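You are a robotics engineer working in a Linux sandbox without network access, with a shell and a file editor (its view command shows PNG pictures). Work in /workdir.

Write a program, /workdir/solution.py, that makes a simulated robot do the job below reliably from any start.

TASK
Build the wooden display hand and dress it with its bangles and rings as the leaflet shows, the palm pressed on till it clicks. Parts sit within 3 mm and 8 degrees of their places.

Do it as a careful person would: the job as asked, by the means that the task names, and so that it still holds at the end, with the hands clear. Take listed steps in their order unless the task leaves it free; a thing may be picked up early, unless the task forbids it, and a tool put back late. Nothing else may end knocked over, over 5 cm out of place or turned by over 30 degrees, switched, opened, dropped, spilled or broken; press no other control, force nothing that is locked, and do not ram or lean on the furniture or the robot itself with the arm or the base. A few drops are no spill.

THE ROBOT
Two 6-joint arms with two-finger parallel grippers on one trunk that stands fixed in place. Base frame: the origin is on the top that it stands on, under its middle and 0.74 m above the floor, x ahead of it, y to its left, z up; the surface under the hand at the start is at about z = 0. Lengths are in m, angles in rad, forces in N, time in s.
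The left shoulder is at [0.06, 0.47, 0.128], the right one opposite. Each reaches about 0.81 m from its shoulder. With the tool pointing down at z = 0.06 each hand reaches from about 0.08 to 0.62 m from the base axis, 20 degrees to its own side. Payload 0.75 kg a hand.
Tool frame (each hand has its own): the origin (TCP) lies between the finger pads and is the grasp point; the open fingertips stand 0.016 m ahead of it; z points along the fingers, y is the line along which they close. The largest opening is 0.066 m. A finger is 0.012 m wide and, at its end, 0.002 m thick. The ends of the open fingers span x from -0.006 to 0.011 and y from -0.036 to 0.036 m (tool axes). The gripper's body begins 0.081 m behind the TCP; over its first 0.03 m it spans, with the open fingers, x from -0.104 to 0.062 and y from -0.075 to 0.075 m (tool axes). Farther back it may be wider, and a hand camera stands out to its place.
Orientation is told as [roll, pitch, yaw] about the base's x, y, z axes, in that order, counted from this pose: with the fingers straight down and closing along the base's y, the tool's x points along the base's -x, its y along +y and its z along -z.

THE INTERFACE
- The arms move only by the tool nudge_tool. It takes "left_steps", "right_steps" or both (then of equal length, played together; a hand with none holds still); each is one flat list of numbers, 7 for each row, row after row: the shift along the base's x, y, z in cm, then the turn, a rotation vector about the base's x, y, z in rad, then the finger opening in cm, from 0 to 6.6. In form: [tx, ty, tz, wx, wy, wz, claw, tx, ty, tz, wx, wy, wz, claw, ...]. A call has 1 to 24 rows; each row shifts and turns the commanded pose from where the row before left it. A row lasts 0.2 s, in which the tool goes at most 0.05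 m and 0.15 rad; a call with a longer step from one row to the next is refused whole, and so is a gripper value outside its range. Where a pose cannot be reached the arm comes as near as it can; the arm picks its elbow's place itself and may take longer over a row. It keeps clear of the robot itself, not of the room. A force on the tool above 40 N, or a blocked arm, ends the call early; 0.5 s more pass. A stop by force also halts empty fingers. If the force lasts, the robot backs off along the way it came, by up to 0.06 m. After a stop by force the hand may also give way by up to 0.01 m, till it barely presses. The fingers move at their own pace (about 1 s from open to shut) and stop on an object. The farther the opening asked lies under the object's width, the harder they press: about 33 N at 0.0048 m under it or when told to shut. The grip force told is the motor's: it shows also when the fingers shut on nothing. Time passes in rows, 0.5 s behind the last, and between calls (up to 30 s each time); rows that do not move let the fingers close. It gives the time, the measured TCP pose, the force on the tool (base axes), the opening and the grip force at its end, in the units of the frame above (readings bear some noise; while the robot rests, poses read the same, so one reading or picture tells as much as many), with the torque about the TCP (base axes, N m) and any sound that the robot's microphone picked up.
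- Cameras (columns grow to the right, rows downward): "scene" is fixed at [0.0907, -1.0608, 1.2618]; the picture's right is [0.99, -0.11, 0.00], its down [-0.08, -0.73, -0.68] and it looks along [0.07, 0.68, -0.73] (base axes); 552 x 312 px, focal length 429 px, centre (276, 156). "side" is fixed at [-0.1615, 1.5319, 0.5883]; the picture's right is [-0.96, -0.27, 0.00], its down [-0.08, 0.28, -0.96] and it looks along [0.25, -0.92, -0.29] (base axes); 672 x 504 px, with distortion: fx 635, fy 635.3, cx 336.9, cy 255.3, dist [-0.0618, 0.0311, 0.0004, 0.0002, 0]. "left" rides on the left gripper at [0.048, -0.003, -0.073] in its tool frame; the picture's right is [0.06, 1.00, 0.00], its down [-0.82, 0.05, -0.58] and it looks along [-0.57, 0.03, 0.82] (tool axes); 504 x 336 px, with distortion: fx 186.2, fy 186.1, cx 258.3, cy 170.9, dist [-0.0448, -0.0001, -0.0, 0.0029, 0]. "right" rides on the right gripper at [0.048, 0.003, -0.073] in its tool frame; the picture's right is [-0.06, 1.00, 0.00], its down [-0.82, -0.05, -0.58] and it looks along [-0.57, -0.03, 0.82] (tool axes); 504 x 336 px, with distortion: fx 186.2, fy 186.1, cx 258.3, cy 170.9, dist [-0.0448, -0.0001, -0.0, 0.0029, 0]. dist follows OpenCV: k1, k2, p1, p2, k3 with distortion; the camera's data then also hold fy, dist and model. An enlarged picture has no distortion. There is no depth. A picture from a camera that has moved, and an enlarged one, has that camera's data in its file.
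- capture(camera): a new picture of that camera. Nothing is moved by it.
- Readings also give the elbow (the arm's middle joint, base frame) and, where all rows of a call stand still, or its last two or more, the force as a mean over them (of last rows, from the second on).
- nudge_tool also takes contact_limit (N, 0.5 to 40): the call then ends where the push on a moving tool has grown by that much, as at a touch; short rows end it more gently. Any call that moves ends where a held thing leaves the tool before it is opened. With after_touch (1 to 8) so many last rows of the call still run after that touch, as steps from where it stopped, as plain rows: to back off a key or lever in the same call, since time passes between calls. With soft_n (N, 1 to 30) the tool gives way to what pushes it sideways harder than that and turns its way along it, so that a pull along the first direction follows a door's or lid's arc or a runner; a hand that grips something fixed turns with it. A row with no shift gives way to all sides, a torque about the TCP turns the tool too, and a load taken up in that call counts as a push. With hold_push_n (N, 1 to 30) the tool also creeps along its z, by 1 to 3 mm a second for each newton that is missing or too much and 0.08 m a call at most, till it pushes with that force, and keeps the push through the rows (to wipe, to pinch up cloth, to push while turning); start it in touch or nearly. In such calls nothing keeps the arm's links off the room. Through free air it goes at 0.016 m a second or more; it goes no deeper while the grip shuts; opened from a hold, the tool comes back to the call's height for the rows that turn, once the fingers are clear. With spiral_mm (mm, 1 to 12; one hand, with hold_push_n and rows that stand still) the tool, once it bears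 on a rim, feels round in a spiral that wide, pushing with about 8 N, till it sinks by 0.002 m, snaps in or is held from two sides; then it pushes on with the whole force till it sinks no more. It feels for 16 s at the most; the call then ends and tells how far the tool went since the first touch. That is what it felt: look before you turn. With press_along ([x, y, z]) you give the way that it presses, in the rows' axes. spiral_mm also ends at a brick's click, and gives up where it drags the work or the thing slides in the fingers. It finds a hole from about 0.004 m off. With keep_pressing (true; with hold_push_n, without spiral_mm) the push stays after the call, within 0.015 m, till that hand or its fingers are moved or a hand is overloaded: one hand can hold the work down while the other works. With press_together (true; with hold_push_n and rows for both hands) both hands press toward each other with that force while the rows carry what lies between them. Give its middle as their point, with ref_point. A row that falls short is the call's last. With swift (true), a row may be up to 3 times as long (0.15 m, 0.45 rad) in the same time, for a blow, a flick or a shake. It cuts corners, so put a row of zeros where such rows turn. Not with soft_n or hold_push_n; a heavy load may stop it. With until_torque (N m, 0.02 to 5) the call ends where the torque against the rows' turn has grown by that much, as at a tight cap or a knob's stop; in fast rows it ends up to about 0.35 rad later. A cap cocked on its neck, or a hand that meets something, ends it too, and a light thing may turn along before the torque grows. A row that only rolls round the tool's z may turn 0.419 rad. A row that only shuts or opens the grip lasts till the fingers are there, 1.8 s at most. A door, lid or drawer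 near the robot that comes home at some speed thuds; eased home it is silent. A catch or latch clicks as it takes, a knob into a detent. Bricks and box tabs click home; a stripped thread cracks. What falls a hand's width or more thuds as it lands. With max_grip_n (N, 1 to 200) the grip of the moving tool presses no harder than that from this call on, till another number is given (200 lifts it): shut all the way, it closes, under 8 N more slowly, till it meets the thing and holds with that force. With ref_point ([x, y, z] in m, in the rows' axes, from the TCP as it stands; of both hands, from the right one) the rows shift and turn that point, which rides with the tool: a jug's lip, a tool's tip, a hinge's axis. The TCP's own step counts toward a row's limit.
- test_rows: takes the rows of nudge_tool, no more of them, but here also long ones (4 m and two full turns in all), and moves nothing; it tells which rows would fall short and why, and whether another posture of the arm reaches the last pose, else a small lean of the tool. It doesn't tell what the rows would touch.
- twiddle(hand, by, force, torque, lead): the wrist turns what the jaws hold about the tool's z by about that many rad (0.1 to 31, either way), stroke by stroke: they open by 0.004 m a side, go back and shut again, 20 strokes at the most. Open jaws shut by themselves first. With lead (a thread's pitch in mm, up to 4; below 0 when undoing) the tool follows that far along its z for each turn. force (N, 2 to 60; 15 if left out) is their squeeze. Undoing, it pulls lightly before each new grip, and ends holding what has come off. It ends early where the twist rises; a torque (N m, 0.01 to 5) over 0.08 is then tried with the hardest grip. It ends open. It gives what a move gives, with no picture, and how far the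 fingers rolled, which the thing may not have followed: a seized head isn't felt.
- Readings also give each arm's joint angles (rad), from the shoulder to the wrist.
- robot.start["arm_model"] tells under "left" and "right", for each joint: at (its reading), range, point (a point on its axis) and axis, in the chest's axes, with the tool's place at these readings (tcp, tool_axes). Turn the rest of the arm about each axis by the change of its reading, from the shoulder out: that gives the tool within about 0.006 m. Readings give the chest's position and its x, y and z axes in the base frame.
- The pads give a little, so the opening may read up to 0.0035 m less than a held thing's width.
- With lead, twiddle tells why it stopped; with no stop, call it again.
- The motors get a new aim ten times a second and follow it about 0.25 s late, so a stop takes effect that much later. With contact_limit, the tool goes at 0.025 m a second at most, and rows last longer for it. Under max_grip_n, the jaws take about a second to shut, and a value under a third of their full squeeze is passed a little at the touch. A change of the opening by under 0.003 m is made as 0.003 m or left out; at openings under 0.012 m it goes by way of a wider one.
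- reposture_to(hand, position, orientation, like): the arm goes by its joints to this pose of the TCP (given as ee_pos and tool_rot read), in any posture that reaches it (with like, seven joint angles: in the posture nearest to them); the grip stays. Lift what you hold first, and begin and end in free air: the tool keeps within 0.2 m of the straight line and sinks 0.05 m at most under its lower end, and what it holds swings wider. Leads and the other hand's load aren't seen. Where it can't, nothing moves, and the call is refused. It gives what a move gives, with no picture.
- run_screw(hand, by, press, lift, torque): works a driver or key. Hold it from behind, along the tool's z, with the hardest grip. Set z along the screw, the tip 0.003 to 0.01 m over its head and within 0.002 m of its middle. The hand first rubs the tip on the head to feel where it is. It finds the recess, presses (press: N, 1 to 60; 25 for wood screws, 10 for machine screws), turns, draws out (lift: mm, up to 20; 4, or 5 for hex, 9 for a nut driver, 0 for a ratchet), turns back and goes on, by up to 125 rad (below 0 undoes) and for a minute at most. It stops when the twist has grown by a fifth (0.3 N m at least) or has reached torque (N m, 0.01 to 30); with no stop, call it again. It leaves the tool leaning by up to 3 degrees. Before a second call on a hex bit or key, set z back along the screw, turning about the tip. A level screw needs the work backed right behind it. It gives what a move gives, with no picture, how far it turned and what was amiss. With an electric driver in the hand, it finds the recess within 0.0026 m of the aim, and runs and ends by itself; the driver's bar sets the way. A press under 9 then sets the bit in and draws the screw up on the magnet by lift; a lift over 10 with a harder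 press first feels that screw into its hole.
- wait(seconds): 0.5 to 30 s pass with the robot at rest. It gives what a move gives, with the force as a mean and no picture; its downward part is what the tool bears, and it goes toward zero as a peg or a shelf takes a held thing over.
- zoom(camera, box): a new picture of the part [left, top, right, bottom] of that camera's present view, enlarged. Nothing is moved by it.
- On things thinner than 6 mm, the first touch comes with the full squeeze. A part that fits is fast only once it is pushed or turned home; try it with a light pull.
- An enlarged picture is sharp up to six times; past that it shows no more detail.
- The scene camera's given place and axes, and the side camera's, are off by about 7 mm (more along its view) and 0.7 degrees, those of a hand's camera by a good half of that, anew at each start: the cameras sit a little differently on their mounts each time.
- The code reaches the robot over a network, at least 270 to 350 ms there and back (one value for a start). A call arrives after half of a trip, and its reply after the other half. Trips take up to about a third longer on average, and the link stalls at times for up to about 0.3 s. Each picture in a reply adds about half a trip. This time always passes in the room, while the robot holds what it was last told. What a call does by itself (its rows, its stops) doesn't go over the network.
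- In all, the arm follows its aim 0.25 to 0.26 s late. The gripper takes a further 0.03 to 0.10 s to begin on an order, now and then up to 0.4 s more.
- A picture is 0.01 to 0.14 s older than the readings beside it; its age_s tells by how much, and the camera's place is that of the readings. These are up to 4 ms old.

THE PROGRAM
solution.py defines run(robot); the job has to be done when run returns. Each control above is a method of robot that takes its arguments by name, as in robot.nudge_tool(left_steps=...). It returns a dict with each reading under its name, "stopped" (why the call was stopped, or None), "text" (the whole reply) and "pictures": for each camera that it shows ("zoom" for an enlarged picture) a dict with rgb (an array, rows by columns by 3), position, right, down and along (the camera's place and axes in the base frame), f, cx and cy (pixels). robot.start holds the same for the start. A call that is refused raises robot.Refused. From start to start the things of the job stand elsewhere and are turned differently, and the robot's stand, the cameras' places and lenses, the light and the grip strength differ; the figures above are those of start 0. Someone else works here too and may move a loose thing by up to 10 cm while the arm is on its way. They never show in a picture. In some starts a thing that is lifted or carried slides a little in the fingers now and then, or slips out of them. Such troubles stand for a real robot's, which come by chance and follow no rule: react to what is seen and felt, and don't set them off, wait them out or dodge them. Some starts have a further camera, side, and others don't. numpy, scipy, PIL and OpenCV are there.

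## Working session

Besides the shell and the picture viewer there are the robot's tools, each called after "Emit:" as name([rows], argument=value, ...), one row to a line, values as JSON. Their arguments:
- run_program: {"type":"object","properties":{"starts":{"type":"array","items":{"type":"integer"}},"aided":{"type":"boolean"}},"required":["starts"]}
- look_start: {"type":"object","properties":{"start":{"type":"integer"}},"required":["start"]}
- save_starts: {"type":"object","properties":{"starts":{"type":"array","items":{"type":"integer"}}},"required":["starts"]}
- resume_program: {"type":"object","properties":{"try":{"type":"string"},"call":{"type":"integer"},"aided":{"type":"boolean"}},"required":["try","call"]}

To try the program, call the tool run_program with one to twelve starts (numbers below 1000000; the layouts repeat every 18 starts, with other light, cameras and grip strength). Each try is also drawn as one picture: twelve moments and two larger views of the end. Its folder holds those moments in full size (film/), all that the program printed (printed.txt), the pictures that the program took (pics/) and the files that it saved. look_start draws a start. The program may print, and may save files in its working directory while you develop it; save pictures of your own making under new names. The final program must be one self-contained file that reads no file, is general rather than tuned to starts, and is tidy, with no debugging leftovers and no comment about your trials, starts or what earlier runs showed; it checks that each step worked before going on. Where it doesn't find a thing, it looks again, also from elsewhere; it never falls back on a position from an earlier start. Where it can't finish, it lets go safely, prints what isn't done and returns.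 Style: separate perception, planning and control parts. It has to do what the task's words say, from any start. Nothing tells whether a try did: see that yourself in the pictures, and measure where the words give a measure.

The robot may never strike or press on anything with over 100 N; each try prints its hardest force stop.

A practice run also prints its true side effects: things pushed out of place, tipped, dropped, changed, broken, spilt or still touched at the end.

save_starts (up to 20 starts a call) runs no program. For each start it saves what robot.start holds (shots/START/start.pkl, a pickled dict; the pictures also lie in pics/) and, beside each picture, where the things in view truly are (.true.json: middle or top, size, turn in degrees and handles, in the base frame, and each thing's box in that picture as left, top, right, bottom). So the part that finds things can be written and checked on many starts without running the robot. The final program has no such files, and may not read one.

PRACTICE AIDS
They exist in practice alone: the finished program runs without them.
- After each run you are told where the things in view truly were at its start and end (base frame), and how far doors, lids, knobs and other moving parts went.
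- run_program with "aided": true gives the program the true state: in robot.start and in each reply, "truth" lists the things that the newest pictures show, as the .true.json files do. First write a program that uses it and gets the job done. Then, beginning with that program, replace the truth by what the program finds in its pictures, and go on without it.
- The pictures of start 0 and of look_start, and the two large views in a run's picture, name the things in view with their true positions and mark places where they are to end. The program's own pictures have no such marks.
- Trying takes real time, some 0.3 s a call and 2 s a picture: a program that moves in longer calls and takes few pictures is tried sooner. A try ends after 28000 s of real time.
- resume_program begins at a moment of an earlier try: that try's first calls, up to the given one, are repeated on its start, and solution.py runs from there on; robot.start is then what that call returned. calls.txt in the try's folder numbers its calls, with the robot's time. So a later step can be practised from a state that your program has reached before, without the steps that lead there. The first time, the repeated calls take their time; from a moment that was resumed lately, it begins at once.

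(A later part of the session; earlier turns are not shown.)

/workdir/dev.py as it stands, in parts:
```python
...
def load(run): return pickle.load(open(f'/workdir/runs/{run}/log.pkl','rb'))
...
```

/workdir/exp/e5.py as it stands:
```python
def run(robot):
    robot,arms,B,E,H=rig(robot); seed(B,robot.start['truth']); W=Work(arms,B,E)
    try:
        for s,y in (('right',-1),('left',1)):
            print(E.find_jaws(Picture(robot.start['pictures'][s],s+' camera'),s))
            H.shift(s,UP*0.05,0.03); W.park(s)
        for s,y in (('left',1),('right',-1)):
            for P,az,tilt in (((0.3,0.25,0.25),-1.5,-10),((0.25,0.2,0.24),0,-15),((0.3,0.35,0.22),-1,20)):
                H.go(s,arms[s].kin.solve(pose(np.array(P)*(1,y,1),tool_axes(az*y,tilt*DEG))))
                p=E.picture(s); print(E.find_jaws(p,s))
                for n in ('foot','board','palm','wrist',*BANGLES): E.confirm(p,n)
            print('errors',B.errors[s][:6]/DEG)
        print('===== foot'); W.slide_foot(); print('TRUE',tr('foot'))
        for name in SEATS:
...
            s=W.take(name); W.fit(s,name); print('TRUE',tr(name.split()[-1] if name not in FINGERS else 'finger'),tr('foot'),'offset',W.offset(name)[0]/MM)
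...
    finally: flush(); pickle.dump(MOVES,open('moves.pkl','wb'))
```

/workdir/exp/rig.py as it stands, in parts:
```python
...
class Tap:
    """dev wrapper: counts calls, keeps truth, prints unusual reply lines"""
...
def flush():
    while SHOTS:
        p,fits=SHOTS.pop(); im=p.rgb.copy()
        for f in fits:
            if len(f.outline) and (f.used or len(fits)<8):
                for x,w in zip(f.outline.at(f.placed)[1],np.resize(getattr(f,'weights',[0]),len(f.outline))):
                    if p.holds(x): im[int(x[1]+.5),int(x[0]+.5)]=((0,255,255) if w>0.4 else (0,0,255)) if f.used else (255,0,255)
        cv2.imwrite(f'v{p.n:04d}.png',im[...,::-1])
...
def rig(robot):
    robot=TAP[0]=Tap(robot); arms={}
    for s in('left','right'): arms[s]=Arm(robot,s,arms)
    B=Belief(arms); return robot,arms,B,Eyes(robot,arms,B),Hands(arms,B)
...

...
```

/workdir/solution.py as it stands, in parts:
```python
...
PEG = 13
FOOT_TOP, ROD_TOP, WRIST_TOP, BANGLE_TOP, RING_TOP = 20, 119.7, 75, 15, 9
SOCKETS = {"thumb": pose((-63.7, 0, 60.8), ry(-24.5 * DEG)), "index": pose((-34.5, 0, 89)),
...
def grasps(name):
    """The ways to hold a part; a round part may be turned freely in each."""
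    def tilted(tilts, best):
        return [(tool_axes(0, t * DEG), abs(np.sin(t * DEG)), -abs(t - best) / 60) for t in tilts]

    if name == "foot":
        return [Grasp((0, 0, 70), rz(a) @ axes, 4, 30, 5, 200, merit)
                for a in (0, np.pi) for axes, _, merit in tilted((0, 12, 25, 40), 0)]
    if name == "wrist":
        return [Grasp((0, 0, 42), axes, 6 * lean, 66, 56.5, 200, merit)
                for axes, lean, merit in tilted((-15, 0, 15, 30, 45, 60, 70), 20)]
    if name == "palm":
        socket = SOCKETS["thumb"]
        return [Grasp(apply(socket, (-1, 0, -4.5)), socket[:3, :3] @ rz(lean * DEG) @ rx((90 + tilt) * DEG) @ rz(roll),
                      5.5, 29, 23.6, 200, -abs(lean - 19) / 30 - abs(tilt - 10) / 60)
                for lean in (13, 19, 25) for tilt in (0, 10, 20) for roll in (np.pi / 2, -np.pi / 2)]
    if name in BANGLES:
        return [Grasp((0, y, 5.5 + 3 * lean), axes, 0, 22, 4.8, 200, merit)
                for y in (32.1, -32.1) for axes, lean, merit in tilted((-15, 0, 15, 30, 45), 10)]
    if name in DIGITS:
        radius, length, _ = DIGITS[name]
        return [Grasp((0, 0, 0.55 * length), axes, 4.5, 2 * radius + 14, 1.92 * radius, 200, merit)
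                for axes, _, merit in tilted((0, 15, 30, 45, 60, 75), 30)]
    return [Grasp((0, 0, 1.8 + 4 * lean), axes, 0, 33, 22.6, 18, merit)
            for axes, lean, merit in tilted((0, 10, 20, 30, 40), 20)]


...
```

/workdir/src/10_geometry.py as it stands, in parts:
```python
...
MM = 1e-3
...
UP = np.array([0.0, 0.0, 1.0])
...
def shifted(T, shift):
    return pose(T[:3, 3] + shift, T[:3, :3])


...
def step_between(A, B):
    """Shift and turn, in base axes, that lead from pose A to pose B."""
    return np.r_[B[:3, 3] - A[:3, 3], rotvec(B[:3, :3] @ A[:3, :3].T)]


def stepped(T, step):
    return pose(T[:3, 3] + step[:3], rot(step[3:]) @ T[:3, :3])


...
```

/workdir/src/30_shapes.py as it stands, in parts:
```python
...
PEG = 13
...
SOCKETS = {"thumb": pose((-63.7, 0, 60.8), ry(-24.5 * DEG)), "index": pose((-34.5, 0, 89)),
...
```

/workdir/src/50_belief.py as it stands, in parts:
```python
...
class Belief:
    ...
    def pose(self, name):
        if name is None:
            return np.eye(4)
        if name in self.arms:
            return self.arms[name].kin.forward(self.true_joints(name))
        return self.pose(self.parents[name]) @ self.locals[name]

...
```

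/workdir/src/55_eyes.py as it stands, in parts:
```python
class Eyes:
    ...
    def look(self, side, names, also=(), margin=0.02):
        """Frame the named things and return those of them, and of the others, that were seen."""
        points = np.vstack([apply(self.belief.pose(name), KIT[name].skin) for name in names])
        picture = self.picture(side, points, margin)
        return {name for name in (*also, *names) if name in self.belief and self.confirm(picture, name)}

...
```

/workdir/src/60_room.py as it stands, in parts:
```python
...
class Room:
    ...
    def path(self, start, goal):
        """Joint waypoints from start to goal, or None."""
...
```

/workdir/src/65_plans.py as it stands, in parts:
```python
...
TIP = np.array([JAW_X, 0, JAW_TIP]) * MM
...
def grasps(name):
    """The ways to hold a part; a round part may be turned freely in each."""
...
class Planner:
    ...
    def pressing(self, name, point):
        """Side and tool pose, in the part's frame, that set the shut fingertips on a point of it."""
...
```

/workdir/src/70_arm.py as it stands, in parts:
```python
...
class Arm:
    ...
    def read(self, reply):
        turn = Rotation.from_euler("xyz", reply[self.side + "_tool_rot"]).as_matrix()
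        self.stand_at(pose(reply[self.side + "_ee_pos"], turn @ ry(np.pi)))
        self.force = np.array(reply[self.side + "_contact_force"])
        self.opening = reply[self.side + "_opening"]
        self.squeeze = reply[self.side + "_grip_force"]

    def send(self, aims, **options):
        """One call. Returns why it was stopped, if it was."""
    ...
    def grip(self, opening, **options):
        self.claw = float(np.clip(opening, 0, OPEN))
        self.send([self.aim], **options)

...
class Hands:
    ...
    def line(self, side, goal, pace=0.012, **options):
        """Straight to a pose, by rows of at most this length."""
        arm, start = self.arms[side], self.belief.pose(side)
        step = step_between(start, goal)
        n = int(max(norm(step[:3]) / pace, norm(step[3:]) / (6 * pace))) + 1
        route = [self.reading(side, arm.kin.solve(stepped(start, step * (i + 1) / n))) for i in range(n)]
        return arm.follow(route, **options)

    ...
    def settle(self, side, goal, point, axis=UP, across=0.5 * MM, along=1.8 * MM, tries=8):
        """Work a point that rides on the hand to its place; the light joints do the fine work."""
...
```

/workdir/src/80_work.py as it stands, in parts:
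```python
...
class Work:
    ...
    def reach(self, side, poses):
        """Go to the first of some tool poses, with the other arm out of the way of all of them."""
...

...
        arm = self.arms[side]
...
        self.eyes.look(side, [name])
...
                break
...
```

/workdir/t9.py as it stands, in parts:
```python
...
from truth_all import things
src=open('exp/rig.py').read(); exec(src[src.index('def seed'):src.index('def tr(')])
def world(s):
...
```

View /workdir/tmp/m.png

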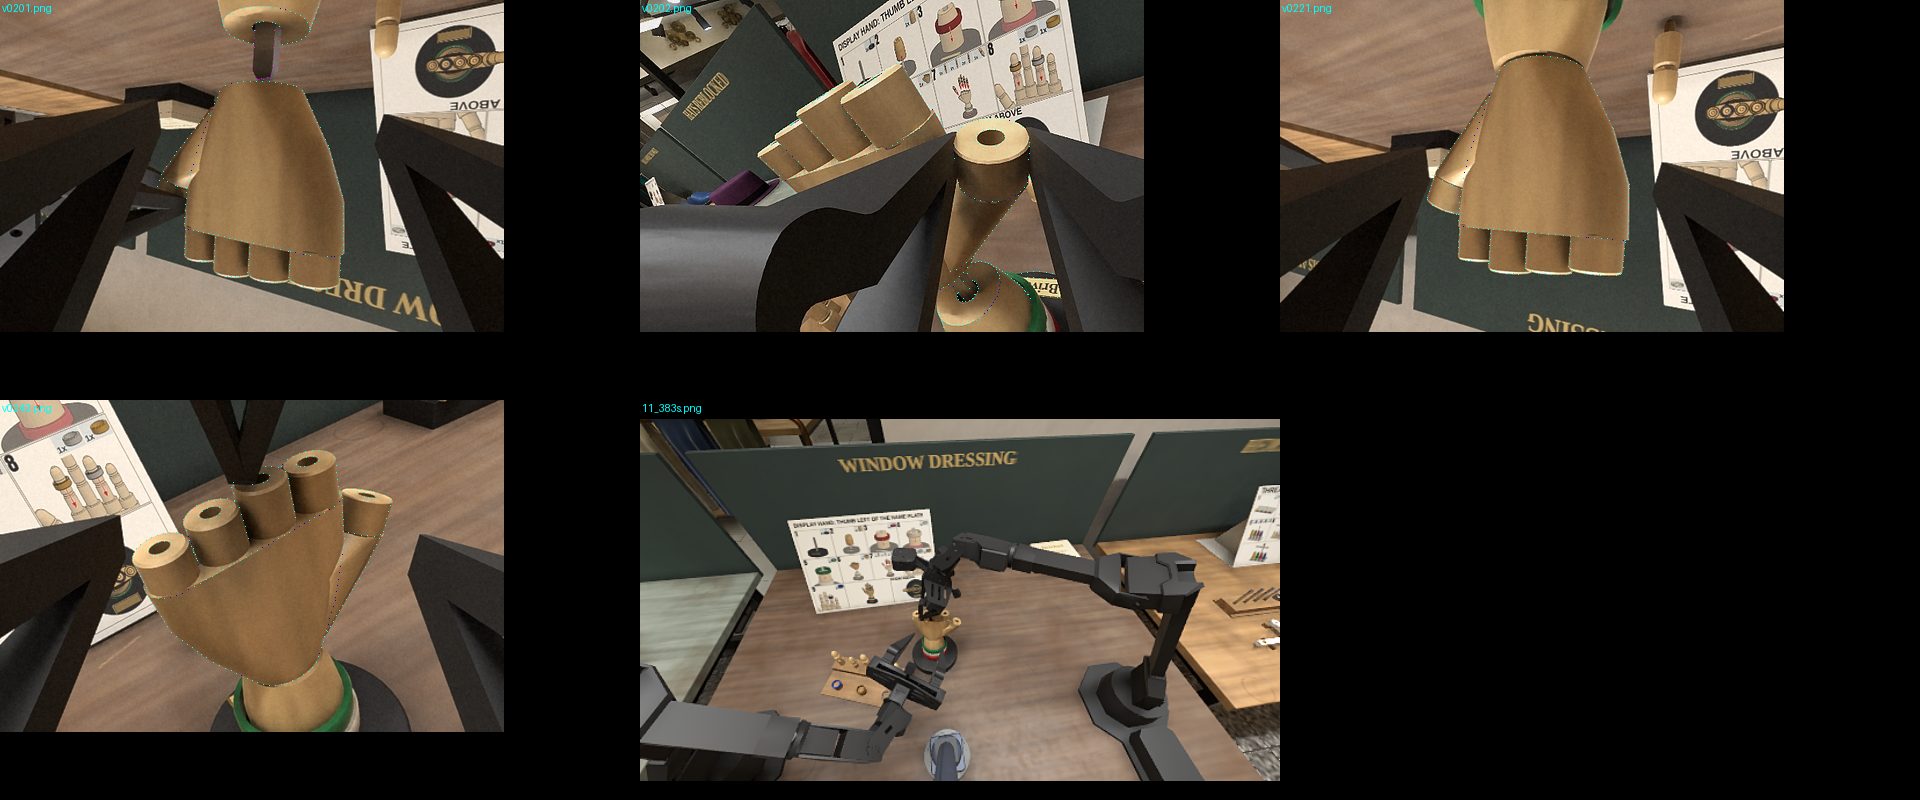

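```bash
cd /workdir
python3 - <<'E'
s=open('src/30_shapes.py').read()
s=s.replace("= 20, 119.7, 75, 15, 9","= 20, 120, 75.4, 15, 9")
open('src/30_shapes.py','w').write(s)
s=open('src/65_plans.py').read()
s=s.replace("-abs(lean - 19) / 30 - abs(tilt - 10) / 60)","0.1 * roll * SIGN - abs(lean - 19) / 30 - abs(tilt - 10) / 60)")
open('src/65_plans.py','w').write(s)
s=open('src/80_work.py').read()
s=s.rstrip('\n')+'''

    def press(self, name, point, force):
        """Push on a point of a part with the shut fingertips. Returns whether it snapped home."""
        belief = self.belief
        side, hold = self.planner.pressing(name, point)
        arm = self.arms[side]
        at = lambda height: belief.pose(name) @ shifted(hold, UP * height)
        arm.claw = 0.04
        self.reach(side, [at(0.04), at(0)])
        self.eyes.look(side, [name])
        arm.grip(0, max_grip_n=200)
        axis = belief.pose(name)[:3, 2]
        self.hands.line(side, at(0.006), 0.006)
        self.hands.settle(side, at(0.005), TIP, axis, MM, 2.5 * MM)
        start, snapped = arm.aim, False
        for depth in np.arange(0.012, 0.012 + force / 700, 0.005):
            stopped = arm.send([shifted(start, -axis * d) for d in (depth - 0.0025, depth)])
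            snapped = "snap" in arm.reply.get("heard", "")
            if snapped or stopped or arm.force @ axis > force + 4:
                break
        arm.send([stepped(arm.aim, step_between(arm.aim, start) * share) for share in np.linspace(0.2, 1, 5)])
        self.hands.line(side, at(0.045), 0.008)
        return snapped


'''
open('src/80_work.py','w').write(s)
s=open('exp/rig.py').read()
s+='''
class _P(pickle.Pickler):
    def persistent_id(s,o):
        if isinstance(o,Tap): return 'robot'
        if isinstance(o,type) and globals().get(o.__name__) is o and o.__module__==Tap.__module__: return o.__name__
class _U(pickle.Unpickler):
    def persistent_load(s,k): return TAP[0] if k=='robot' else globals()[k]
def save(obj):
    flush(); _P(open(f'state{TAP[0].n}.pkl','wb')).dump((TAP[0].n,obj)); print('STATE',TAP[0].n)
def restore(robot,path):
    TAP[0]=Tap(robot); TAP[0].n,obj=_U(open(path,'rb')).load(); return TAP[0],obj
'''
open('exp/rig.py','w').write(s)
s=open('exp/e5.py').read()
a=s.index("            if name=='palm':"); b=s.index("    finally")
s=s[:a]+"            if name=='palm': print('PRESS',W.press('palm',np.array((-0.005,0,0.092)),31))\n"+s[b:]
s=s.replace("print('=====',name)","print('=====',name); save(W)")
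open('exp/e5.py','w').write(s)
E
python3 - <<'E'
import re
s=open('/workdir/src/65_plans.py').read(); open('/workdir/src/65_plans.py','w').write(s.replace(' * SIGN',''))
import sys; sys.path.insert(0,'/workdir')
from dev import *
for g in grasps('palm')[8:10]: print(g.pose[:3,0],g.merit)
E
```

```text
[-0.357 -0.164  0.92 ] 0.15707963267948966
[ 0.357  0.164 -0.92 ] -0.15707963267948966
```

```bash
cd /workdir && wc -l src/*.py exp/*.py *.py && cat build.sh
```

```text
   105 src/10_geometry.py
    65 src/20_kinematics.py
   156 src/30_shapes.py
    38 src/35_kit.py
   185 src/40_pictures.py
   140 src/50_belief.py
    74 src/55_eyes.py
   158 src/60_room.py
   197 src/65_plans.py
   186 src/70_arm.py
   173 src/80_work.py
    34 exp/e1.py
    23 exp/e2.py
    43 exp/e3.py
    51 exp/e4.py
    18 exp/e5.py
    90 exp/rig.py
    46 exp/simple.py
    68 dev.py
    13 mont.py
    43 shapefit.py
  1559 solution.py
    13 t1.py
     9 t10.py
    18 t11.py
     6 t12.py
    36 t2.py
    19 t3.py
    29 t4.py
    12 t5.py
    23 t6.py
    14 t7.py
    19 t8.py
    31 t9.py
    13 truth_all.py
  3707 total
#!/bin/bash
cd /workdir; cat src/*.py $@ > solution.py; python3 -c "import ast;ast.parse(open('/workdir/solution.py').read())"
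```

```bash
cd /workdir && cat src/10_geometry.py src/20_kinematics.py src/30_shapes.py src/35_kit.py
```

```text
import cv2
import numpy as np
from scipy.spatial import ConvexHull
from scipy.spatial.distance import cdist
from scipy.spatial.transform import Rotation

# ======================================================================================
# Geometry
# ======================================================================================

MM = 1e-3
DEG = np.pi / 180
UP = np.array([0.0, 0.0, 1.0])


def unit(v):
    v = np.asarray(v, float)
    return v / np.maximum(np.linalg.norm(v, axis=-1, keepdims=True), 1e-12)


def norm(v):
    return np.linalg.norm(v, axis=-1)


def wrap(angle):
    return (angle + np.pi) % (2 * np.pi) - np.pi


def heading(v):
    return np.arctan2(v[1], v[0])


def angle_between(a, b):
    return np.arccos(np.clip(unit(a) @ unit(b), -1, 1))


def rot(vector):
    """Rotation matrix of a rotation vector."""
    return cv2.Rodrigues(np.asarray(vector, float))[0]


def rotvec(matrix):
    return Rotation.from_matrix(matrix[:3, :3]).as_rotvec()


def rx(a):
    return rot([a, 0, 0])


def ry(a):
    return rot([0, a, 0])


def rz(a):
    return rot([0, 0, a])


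def swing(a, b):
    """The least rotation that takes direction a to direction b."""
    return rot(unit(np.cross(a, b)) * angle_between(a, b))


def pose(position=(0, 0, 0), rotation=None):
    T = np.eye(4)
    T[:3, 3] = position
    if rotation is not None:
        T[:3, :3] = rotation
    return T


def inverse(T):
    return pose(-T[:3, :3].T @ T[:3, 3], T[:3, :3].T)


def apply(T, points):
    return np.asarray(points, float) @ T[:3, :3].T + T[:3, 3]


def shifted(T, shift):
    return pose(T[:3, 3] + shift, T[:3, :3])


def twist_pose(twist):
    """Pose of a six-vector: shift, then rotation vector."""
    return pose(twist[:3], rot(twist[3:]))


def pose_twist(T):
    return np.r_[T[:3, 3], rotvec(T)]


def step_between(A, B):
    """Shift and turn, in base axes, that lead from pose A to pose B."""
    return np.r_[B[:3, 3] - A[:3, 3], rotvec(B[:3, :3] @ A[:3, :3].T)]


def stepped(T, step):
    return pose(T[:3, 3] + step[:3], rot(step[3:]) @ T[:3, :3])


def tool_axes(azimuth, tilt, roll=0.0):
    """Tool that points toward azimuth, raised by tilt from straight down."""
    return rz(azimuth) @ ry(np.pi - tilt) @ rz(roll)


# ======================================================================================
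# Kinematics
# ======================================================================================


class Kinematics:
    """One arm: waist, shoulder, elbow, forearm roll, wrist bend, tool roll."""

    def __init__(self, model, chest):
        used = [0, 1, 3, 4, 5, 6]
        points = np.array(model["point"])[used]
        mirror = np.sign(model["axis"][0][2])
        self.used = used
        self.sign = np.array([mirror, 1, 1, mirror, 1, mirror])
        self.shoulder = points[1] + chest
        upper = points[2] - points[1]
        at = np.array(model["at"])[used] * self.sign
        self.upper = norm(upper)
        self.fore = norm(points[4] - points[2])
        self.hand = norm(np.array(model["tcp"]) - points[4])
        self.crank = np.arctan2(upper @ rz(at[0])[:, 0], upper[2]) - at[1]
        self.low, self.high = np.array(model["range"])[used].T + np.array([[0.06], [-0.06]])
        self.low[2] = self.crank + 0.25
        self.low[4] = 0.2

    def chain(self, q):
        """Tool pose, a point on each joint's axis, and the axes."""
        waist = rz(q[0])
        elbow = self.shoulder + waist @ ry(q[1] + self.crank)[:, 2] * self.upper
        forearm = waist @ ry(q[1] + q[2]) @ rz(q[3])
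        wrist = elbow + forearm[:, 2] * self.fore
        tool = forearm @ ry(q[4]) @ rz(q[5])
        points = np.array([self.shoulder, self.shoulder, elbow, wrist, wrist, wrist])
        axes = np.array([UP, waist[:, 1], waist[:, 1], forearm[:, 2], forearm[:, 1], tool[:, 2]])
        return pose(wrist + tool[:, 2] * self.hand, tool), points, axes

    def forward(self, q):
        return self.chain(q)[0]

    def jacobian(self, q):
        T, points, axes = self.chain(q)
        return np.hstack([np.cross(axes, T[:3, 3] - points), axes]).T

    def burden(self, q):
        """About the torque that the arm's weight puts on each joint."""
        T, points, axes = self.chain(q)
        weights = ((8, points[1:3].mean(0), 2), (7.5, points[2:4].mean(0), 4), (6.5, points[3] + T[:3, 2] * 0.075, 6))
        return sum(force * (np.cross(UP, at - points) * axes).sum(1) * (np.arange(6) < n) for force, at, n in weights)

    def solve(self, T):
        """Joint angles for a tool pose, whatever the joints' ranges."""
        reach = T[:3, 3] - T[:3, 2] * self.hand - self.shoulder
        a, b, d = self.upper, self.fore, norm(reach)
        bend = np.arccos(np.clip((d * d - a * a - b * b) / (2 * a * b), -1, 1))
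        lean = np.arctan2(norm(reach[:2]), reach[2]) - np.arctan2(b * np.sin(bend), a + b * np.cos(bend))
        waist = heading(reach)
        W = (rz(waist) @ ry(lean + bend)).T @ T[:3, :3]
        return np.array([waist, lean - self.crank, bend + self.crank, np.arctan2(W[1, 2], W[0, 2]),
                         np.arccos(np.clip(W[2, 2], -1, 1)), np.arctan2(W[2, 1], -W[2, 0])])

    def margin(self, q):
        """How far the joints are inside their ranges."""
        return min((q - self.low).min(), (self.high - q).min())


# ======================================================================================
# Shapes of the kit and of the jaws, in mm
# ======================================================================================


def oval(half_x, half_y, z, sides=32, x=0.0):
    """Level ring: two half circles of radius half_y, joined by straight sides."""
    a = (np.arange(sides) + 0.5) * 2 * np.pi / sides
    r = half_y * (1 + (np.pi / sides) ** 2 / 6)
    return np.c_[x + r * np.cos(a) + (half_x - half_y) * np.sign(np.cos(a)), r * np.sin(a), np.full(sides, z)]


def lathe(profile, sides=24):
    return np.array([oval(r, r, z, sides) for r, z in profile])


def bar(sections):
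    return np.array([[(x, y, z), (-x, y, z), (-x, -y, z), (x, -y, z)] for x, y, z in sections], float)


def block(half_x, half_y, low, high):
    return bar([(0, 0, low), (half_x, half_y, low), (half_x, half_y, high), (0, 0, high)])


class Shape:
    """A solid made of lofts; each loft is a stack of rings, from the underside outward and up."""

    def __init__(self, *lofts):
        quads, normals, ends, sides = [], [], [], []
        for rings in lofts:
            a = rings * MM
            b = np.roll(a, -1, 1)
            quad = np.stack([a[:-1], b[:-1], b[1:], a[1:]], 2)
            normal = unit(np.cross(quad[:, :, 2] - quad[:, :, 0], quad[:, :, 3] - quad[:, :, 1]))
            quads.append(quad.reshape(-1, 4, 3))
            normals.append(normal.reshape(-1, 3))
            for p, q, m, n in ((a[1:-1], b[1:-1], normal[1:], normal[:-1]),
                               (a[1:], a[:-1], normal, np.roll(normal, 1, 1))):
                ends.append(np.stack([p, q], 2).reshape(-1, 2, 3))
                sides.append(np.stack([m, n], 2).reshape(-1, 2, 3))
        self.quads, self.normals = np.vstack(quads), np.vstack(normals)
        ends, sides = np.vstack(ends), np.vstack(sides)
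        along = ends[:, 1] - ends[:, 0]
        convex = (np.cross(sides[:, 0], sides[:, 1]) * along).sum(1) > 1e-7
        self.ends, self.sides = ends[convex], sides[convex]
        self.sharp = (self.sides[:, 0] * self.sides[:, 1]).sum(1) < 0.55
        self.corners = np.unique(self.quads.reshape(-1, 3).round(6), axis=0)
        self.middle = (self.corners.min(0) + self.corners.max(0)) / 2
        self.radius = norm(self.corners - self.middle).max()

    def edges(self, eye, spacing):
        """Points on the silhouette and on sharp edges, their directions, and which are silhouette."""
        facing = (self.sides * (eye - self.ends.mean(1))[:, None]).sum(2) > 0
        rim = facing[:, 0] != facing[:, 1]
        use = rim | (self.sharp & facing[:, 0])
        ends, rim = np.where(facing[use, :1, None], self.ends[use], self.ends[use, ::-1]), rim[use]
        length = norm(unit(ends[:, 1] - eye) - unit(ends[:, 0] - eye))
        total = np.cumsum(length)
        marks = np.arange(spacing / 2, length.sum(), spacing)
        k = np.searchsorted(total, marks)
        along = ends[k, 1] - ends[k, 0]
        return ends[k, 1] - along * ((total[k] - marks) / length[k])[:, None], unit(along), rim[k]

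    def depth(self, placed, rays):
        """Depth at which rays (x/z, y/z) meet the shape, whose pose in the camera is given."""
        quads, normals = apply(placed, self.quads), self.normals @ placed[:3, :3].T
        offset = (quads.mean(1) * normals).sum(1)
        front = (offset < 0) & (quads[:, :, 2].min(1) > MM)
        flat = (quads[front, :, :2] / quads[front, :, 2:]).astype(np.float32)
        low, high = flat.min(1), flat.max(1)
        x, y = rays.astype(np.float32).T[:, :, None]
        i, j = np.nonzero((x >= low[:, 0]) & (x <= high[:, 0]) & (y >= low[:, 1]) & (y <= high[:, 1]))
        a = flat[j] - rays[i, None]
        b = np.roll(a, -1, 1)
        inside = (a[..., 0] * b[..., 1] - a[..., 1] * b[..., 0] <= 1e-12).all(1)
        i, j = i[inside], np.nonzero(front)[0][j[inside]]
        depth = np.full(len(rays), np.inf)
        np.minimum.at(depth, i, np.abs(offset[j] / ((normals[j, :2] * rays[i]).sum(1) + normals[j, 2] - 1e-12)))
        return depth


PEG = 13
FOOT_TOP, ROD_TOP, WRIST_TOP, BANGLE_TOP, RING_TOP = 20, 120, 75.4, 15, 9
SOCKETS = {"thumb": pose((-63.7, 0, 60.8), ry(-24.5 * DEG)), "index": pose((-34.5, 0, 89)),
           "middle": pose((-11.5, 0, 92)), "third": pose((11.5, 0, 89)), "little": pose((34.5, 0, 86))}
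DIGITS = {"thumb": (10, 50, [0.5]), "index": (7.9, 66, [0.41, 0.7]), "middle": (7.9, 80, [0.41, 0.7]),
          "third": (7.9, 66, [0.41, 0.7]), "little": (7, 50, [0.41, 0.7])}


def digit_shape(radius, length, joints):
    """A finger with its origin where the peg meets the body."""
    profile = [(0, -PEG), (3, -PEG), (4, 1 - PEG), (4, 0), (radius, 0)]
    for joint in joints:
        r, z = radius * (1 - 0.07 * joint), joint * length
        profile += [(r, z - 0.035 * length), (0.86 * r, z - 0.015 * length), (0.86 * r, z + 0.015 * length),
                    (r - 0.1, z + 0.035 * length)]
    profile += [(radius * r, length - radius * z) for r, z in
                ((0.91, 1.1), (0.83, 0.68), (0.65, 0.3), (0.35, 0), (0, 0))]
    return Shape(lathe(profile, 16))


def palm_shape():
    body = np.array([oval(*s) for s in ((0, 0, 0), (20.8, 18.8, 0), (35.7, 16, 26), (45, 13, 50), (46.5, 12, 72),
                                        (0, 0, 72))])
    slot = bar([(0, 0, 3), (6.5, 3, 3), (6.5, 3, -0.05), (7.5, 4, -0.05)])
    neck = apply(SOCKETS["thumb"], lathe([(11.8, -15.5), (0, -15.5)], 32))
    ball = np.array([oval(0, 0, 8, x=-15), oval(13.4, 13.4, 8, x=-15), oval(20.2, 13, 31.6, x=-36), *neck])
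    knuckles = []
    for name, T in SOCKETS.items():
        r, low = (11.8, -15.5) if name == "thumb" else (11, 72 - T[2, 3])
        knuckles.append(apply(T, lathe([(r, low), (r, -0.8), (r - 0.8, 0), (4.4, 0), (4.4, -14), (0, -14)])))
    return Shape(body, slot, ball, *knuckles)


FOOT = Shape(lathe([(0, 0), (66, 0), (66, FOOT_TOP - 1), (65, FOOT_TOP), (0, FOOT_TOP)], 64),
             bar([(6, 2.5, FOOT_TOP), (6, 2.5, ROD_TOP - 4.5), (4.5, 1, ROD_TOP), (0, 0, ROD_TOP)]),
             bar([(25.5, 8.3, 20.6), (25.5, 8.3, 20.9), (0, 0, 20.9)]) + (0, -50.2, 0))
WRIST = Shape(lathe([(7, 1), (7, 0), (28.5, 0), (28.5, 40), (27.5, 50), (25.5, 60), (21, WRIST_TOP),
                     (7, WRIST_TOP), (7, 1)], 40))
BANGLE = Shape(lathe([(30.2, 1), (30.2, 0), (33.6, 0), (34.5, 4), (34.5, 11), (33.6, BANGLE_TOP),
                      (30.2, BANGLE_TOP), (30.2, 1)], 48))
RING = Shape(lathe([(8.9, 1), (8.9, 0), (11.3, 0), (11.3, RING_TOP), (8.9, RING_TOP), (8.9, 1)]))
PALM = palm_shape()
BOARD_HOLES = [(x, 33.5, 22) for x in (-86, -43, 0, 43, 86)]
BOARD_POSTS = [(x, -25.5, 18) for x in (-70, 0, 70)]
BOARD = Shape(block(110, 52.5, 0, 5), block(110, 19, 5, 22)[1:] + (0, 33.5, 0),
              *[lathe([(10.5, -13), (10.5, 0), (7.5, 0), (7.5, 6), (0, 6)]) + p for p in BOARD_POSTS])
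LEAFLET_FACE = pose((0, -95, 0), rx(-27 * DEG))
LEAFLET = Shape(apply(LEAFLET_FACE, block(210, 1, 0, 297)))
CASE = Shape(block(80, 55, 35, 70))
DIGIT_SHAPES = {name: digit_shape(*size) for name, size in DIGITS.items()}
JAW_TIP, JAW_X = 16, 4.1


def jaw_section(back):
    """Least and greatest x, inner face and thickness of a jaw, this far behind its tip."""
    return (max(JAW_X - 5.2 - 0.4 * back, -28), JAW_X + 5.2 + 0.195 * back + max(back - 52, 0) * 0.4,
            0.1 * back - 0.1, min(1.3 + 0.37 * back, 19))


def jaws_shape(opening, backs):
    lofts = []
    for side in (1, -1):
        rings = []
        for back in backs:
            low, high, inner, thick = jaw_section(back)
            middle = ((low + high) / 2, side * (opening / MM / 2 + inner + thick / 2), 0)
            rings.append(bar([((high - low) / 2, thick / 2, JAW_TIP - back)])[0] + middle)
        lofts.append(np.array(rings + [np.tile(rings[-1].mean(0), (4, 1))]))
    return Shape(*lofts)


GRIPPER_BODY = Shape(block(22, 76, -100, -76), block(32, 28, -220, -100) - (10, 0, 0),
                     block(38, 26, -138, -95) - (78, 0, 0), block(20, 12, -96, -74) + (40, 0, 0))


class Solid:
    """A block with rounded upright edges, or its wall alone, for telling what the arms would touch."""

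    def __init__(self, half_x, half_y, low, high, corner=0.0, wall=None, at=np.eye(4)):
        self.local = pose(apply(at, (0, 0, (low + high) / 2)) * MM, at[:3, :3])
        self.sizes = np.array([half_x - corner, half_y - corner, (high - low) / 2, corner, wall or 1e4]) * MM


def drum(radius, low, high, wall=None, at=np.eye(4)):
    return Solid(radius, radius, low, high, radius, wall, at)


class Part:
    def __init__(self, shape, colour, solids):
        self.shape, self.colour, self.solids = shape, colour, solids
        hull = shape.corners[ConvexHull(shape.corners).vertices]
        self.skin = hull[np.unique((hull / 0.009).round(), axis=0, return_index=True)[1]]


BANGLES = ("red bangle", "white bangle", "green bangle")
FINGERS = ("index", "middle", "third", "little")
RINGS = (("gold ring", "index", 0), ("silver ring", "third", 0), ("blue ring", "third", 1))
KIT = {"foot": Part(FOOT, "black", [drum(66, 0, FOOT_TOP), Solid(6, 2.5, 0, ROD_TOP)]),
       "wrist": Part(WRIST, "wood", [drum(28.5, 0, 58), drum(23, 0, WRIST_TOP)]),
       "palm": Part(PALM, "wood", [Solid(33, 18, 0, 26, 18), Solid(46, 14, 26, 72, 14),
                                   Solid(20, 13, 20, 48, 13, at=pose((-45, 0, 0))),
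                                   *[drum(11.5, -20, 0, at=T) for T in SOCKETS.values()]]),
       "board": Part(BOARD, "wood", [Solid(110, 52.5, 0, 5), Solid(110, 19, 0, 22, at=pose((0, 33.5, 0))),
                                     *[drum(10.5, -18, 0, at=pose(p)) for p in BOARD_POSTS]]),
       "leaflet": Part(LEAFLET, "white", [Solid(210, 3, 0, 297, at=LEAFLET_FACE), Solid(210, 97, 0, 4),
                                          Solid(130, 45, 0, 190, at=pose((0, 50, 0)))]),
       "case": Part(CASE, "white", [Solid(84, 60, 0, 70)]),
       **{name: Part(BANGLE, name.split()[0], [drum(34.5, 0, BANGLE_TOP, 4.3)]) for name in BANGLES},
       **{name: Part(RING, name.split()[0], [drum(11.3, 0, RING_TOP)]) for name, _, _ in RINGS},
       **{name: Part(DIGIT_SHAPES[name], "wood", [drum(size[0], 0, size[1]), drum(4, -PEG, 0)])
          for name, size in DIGITS.items()}}
```

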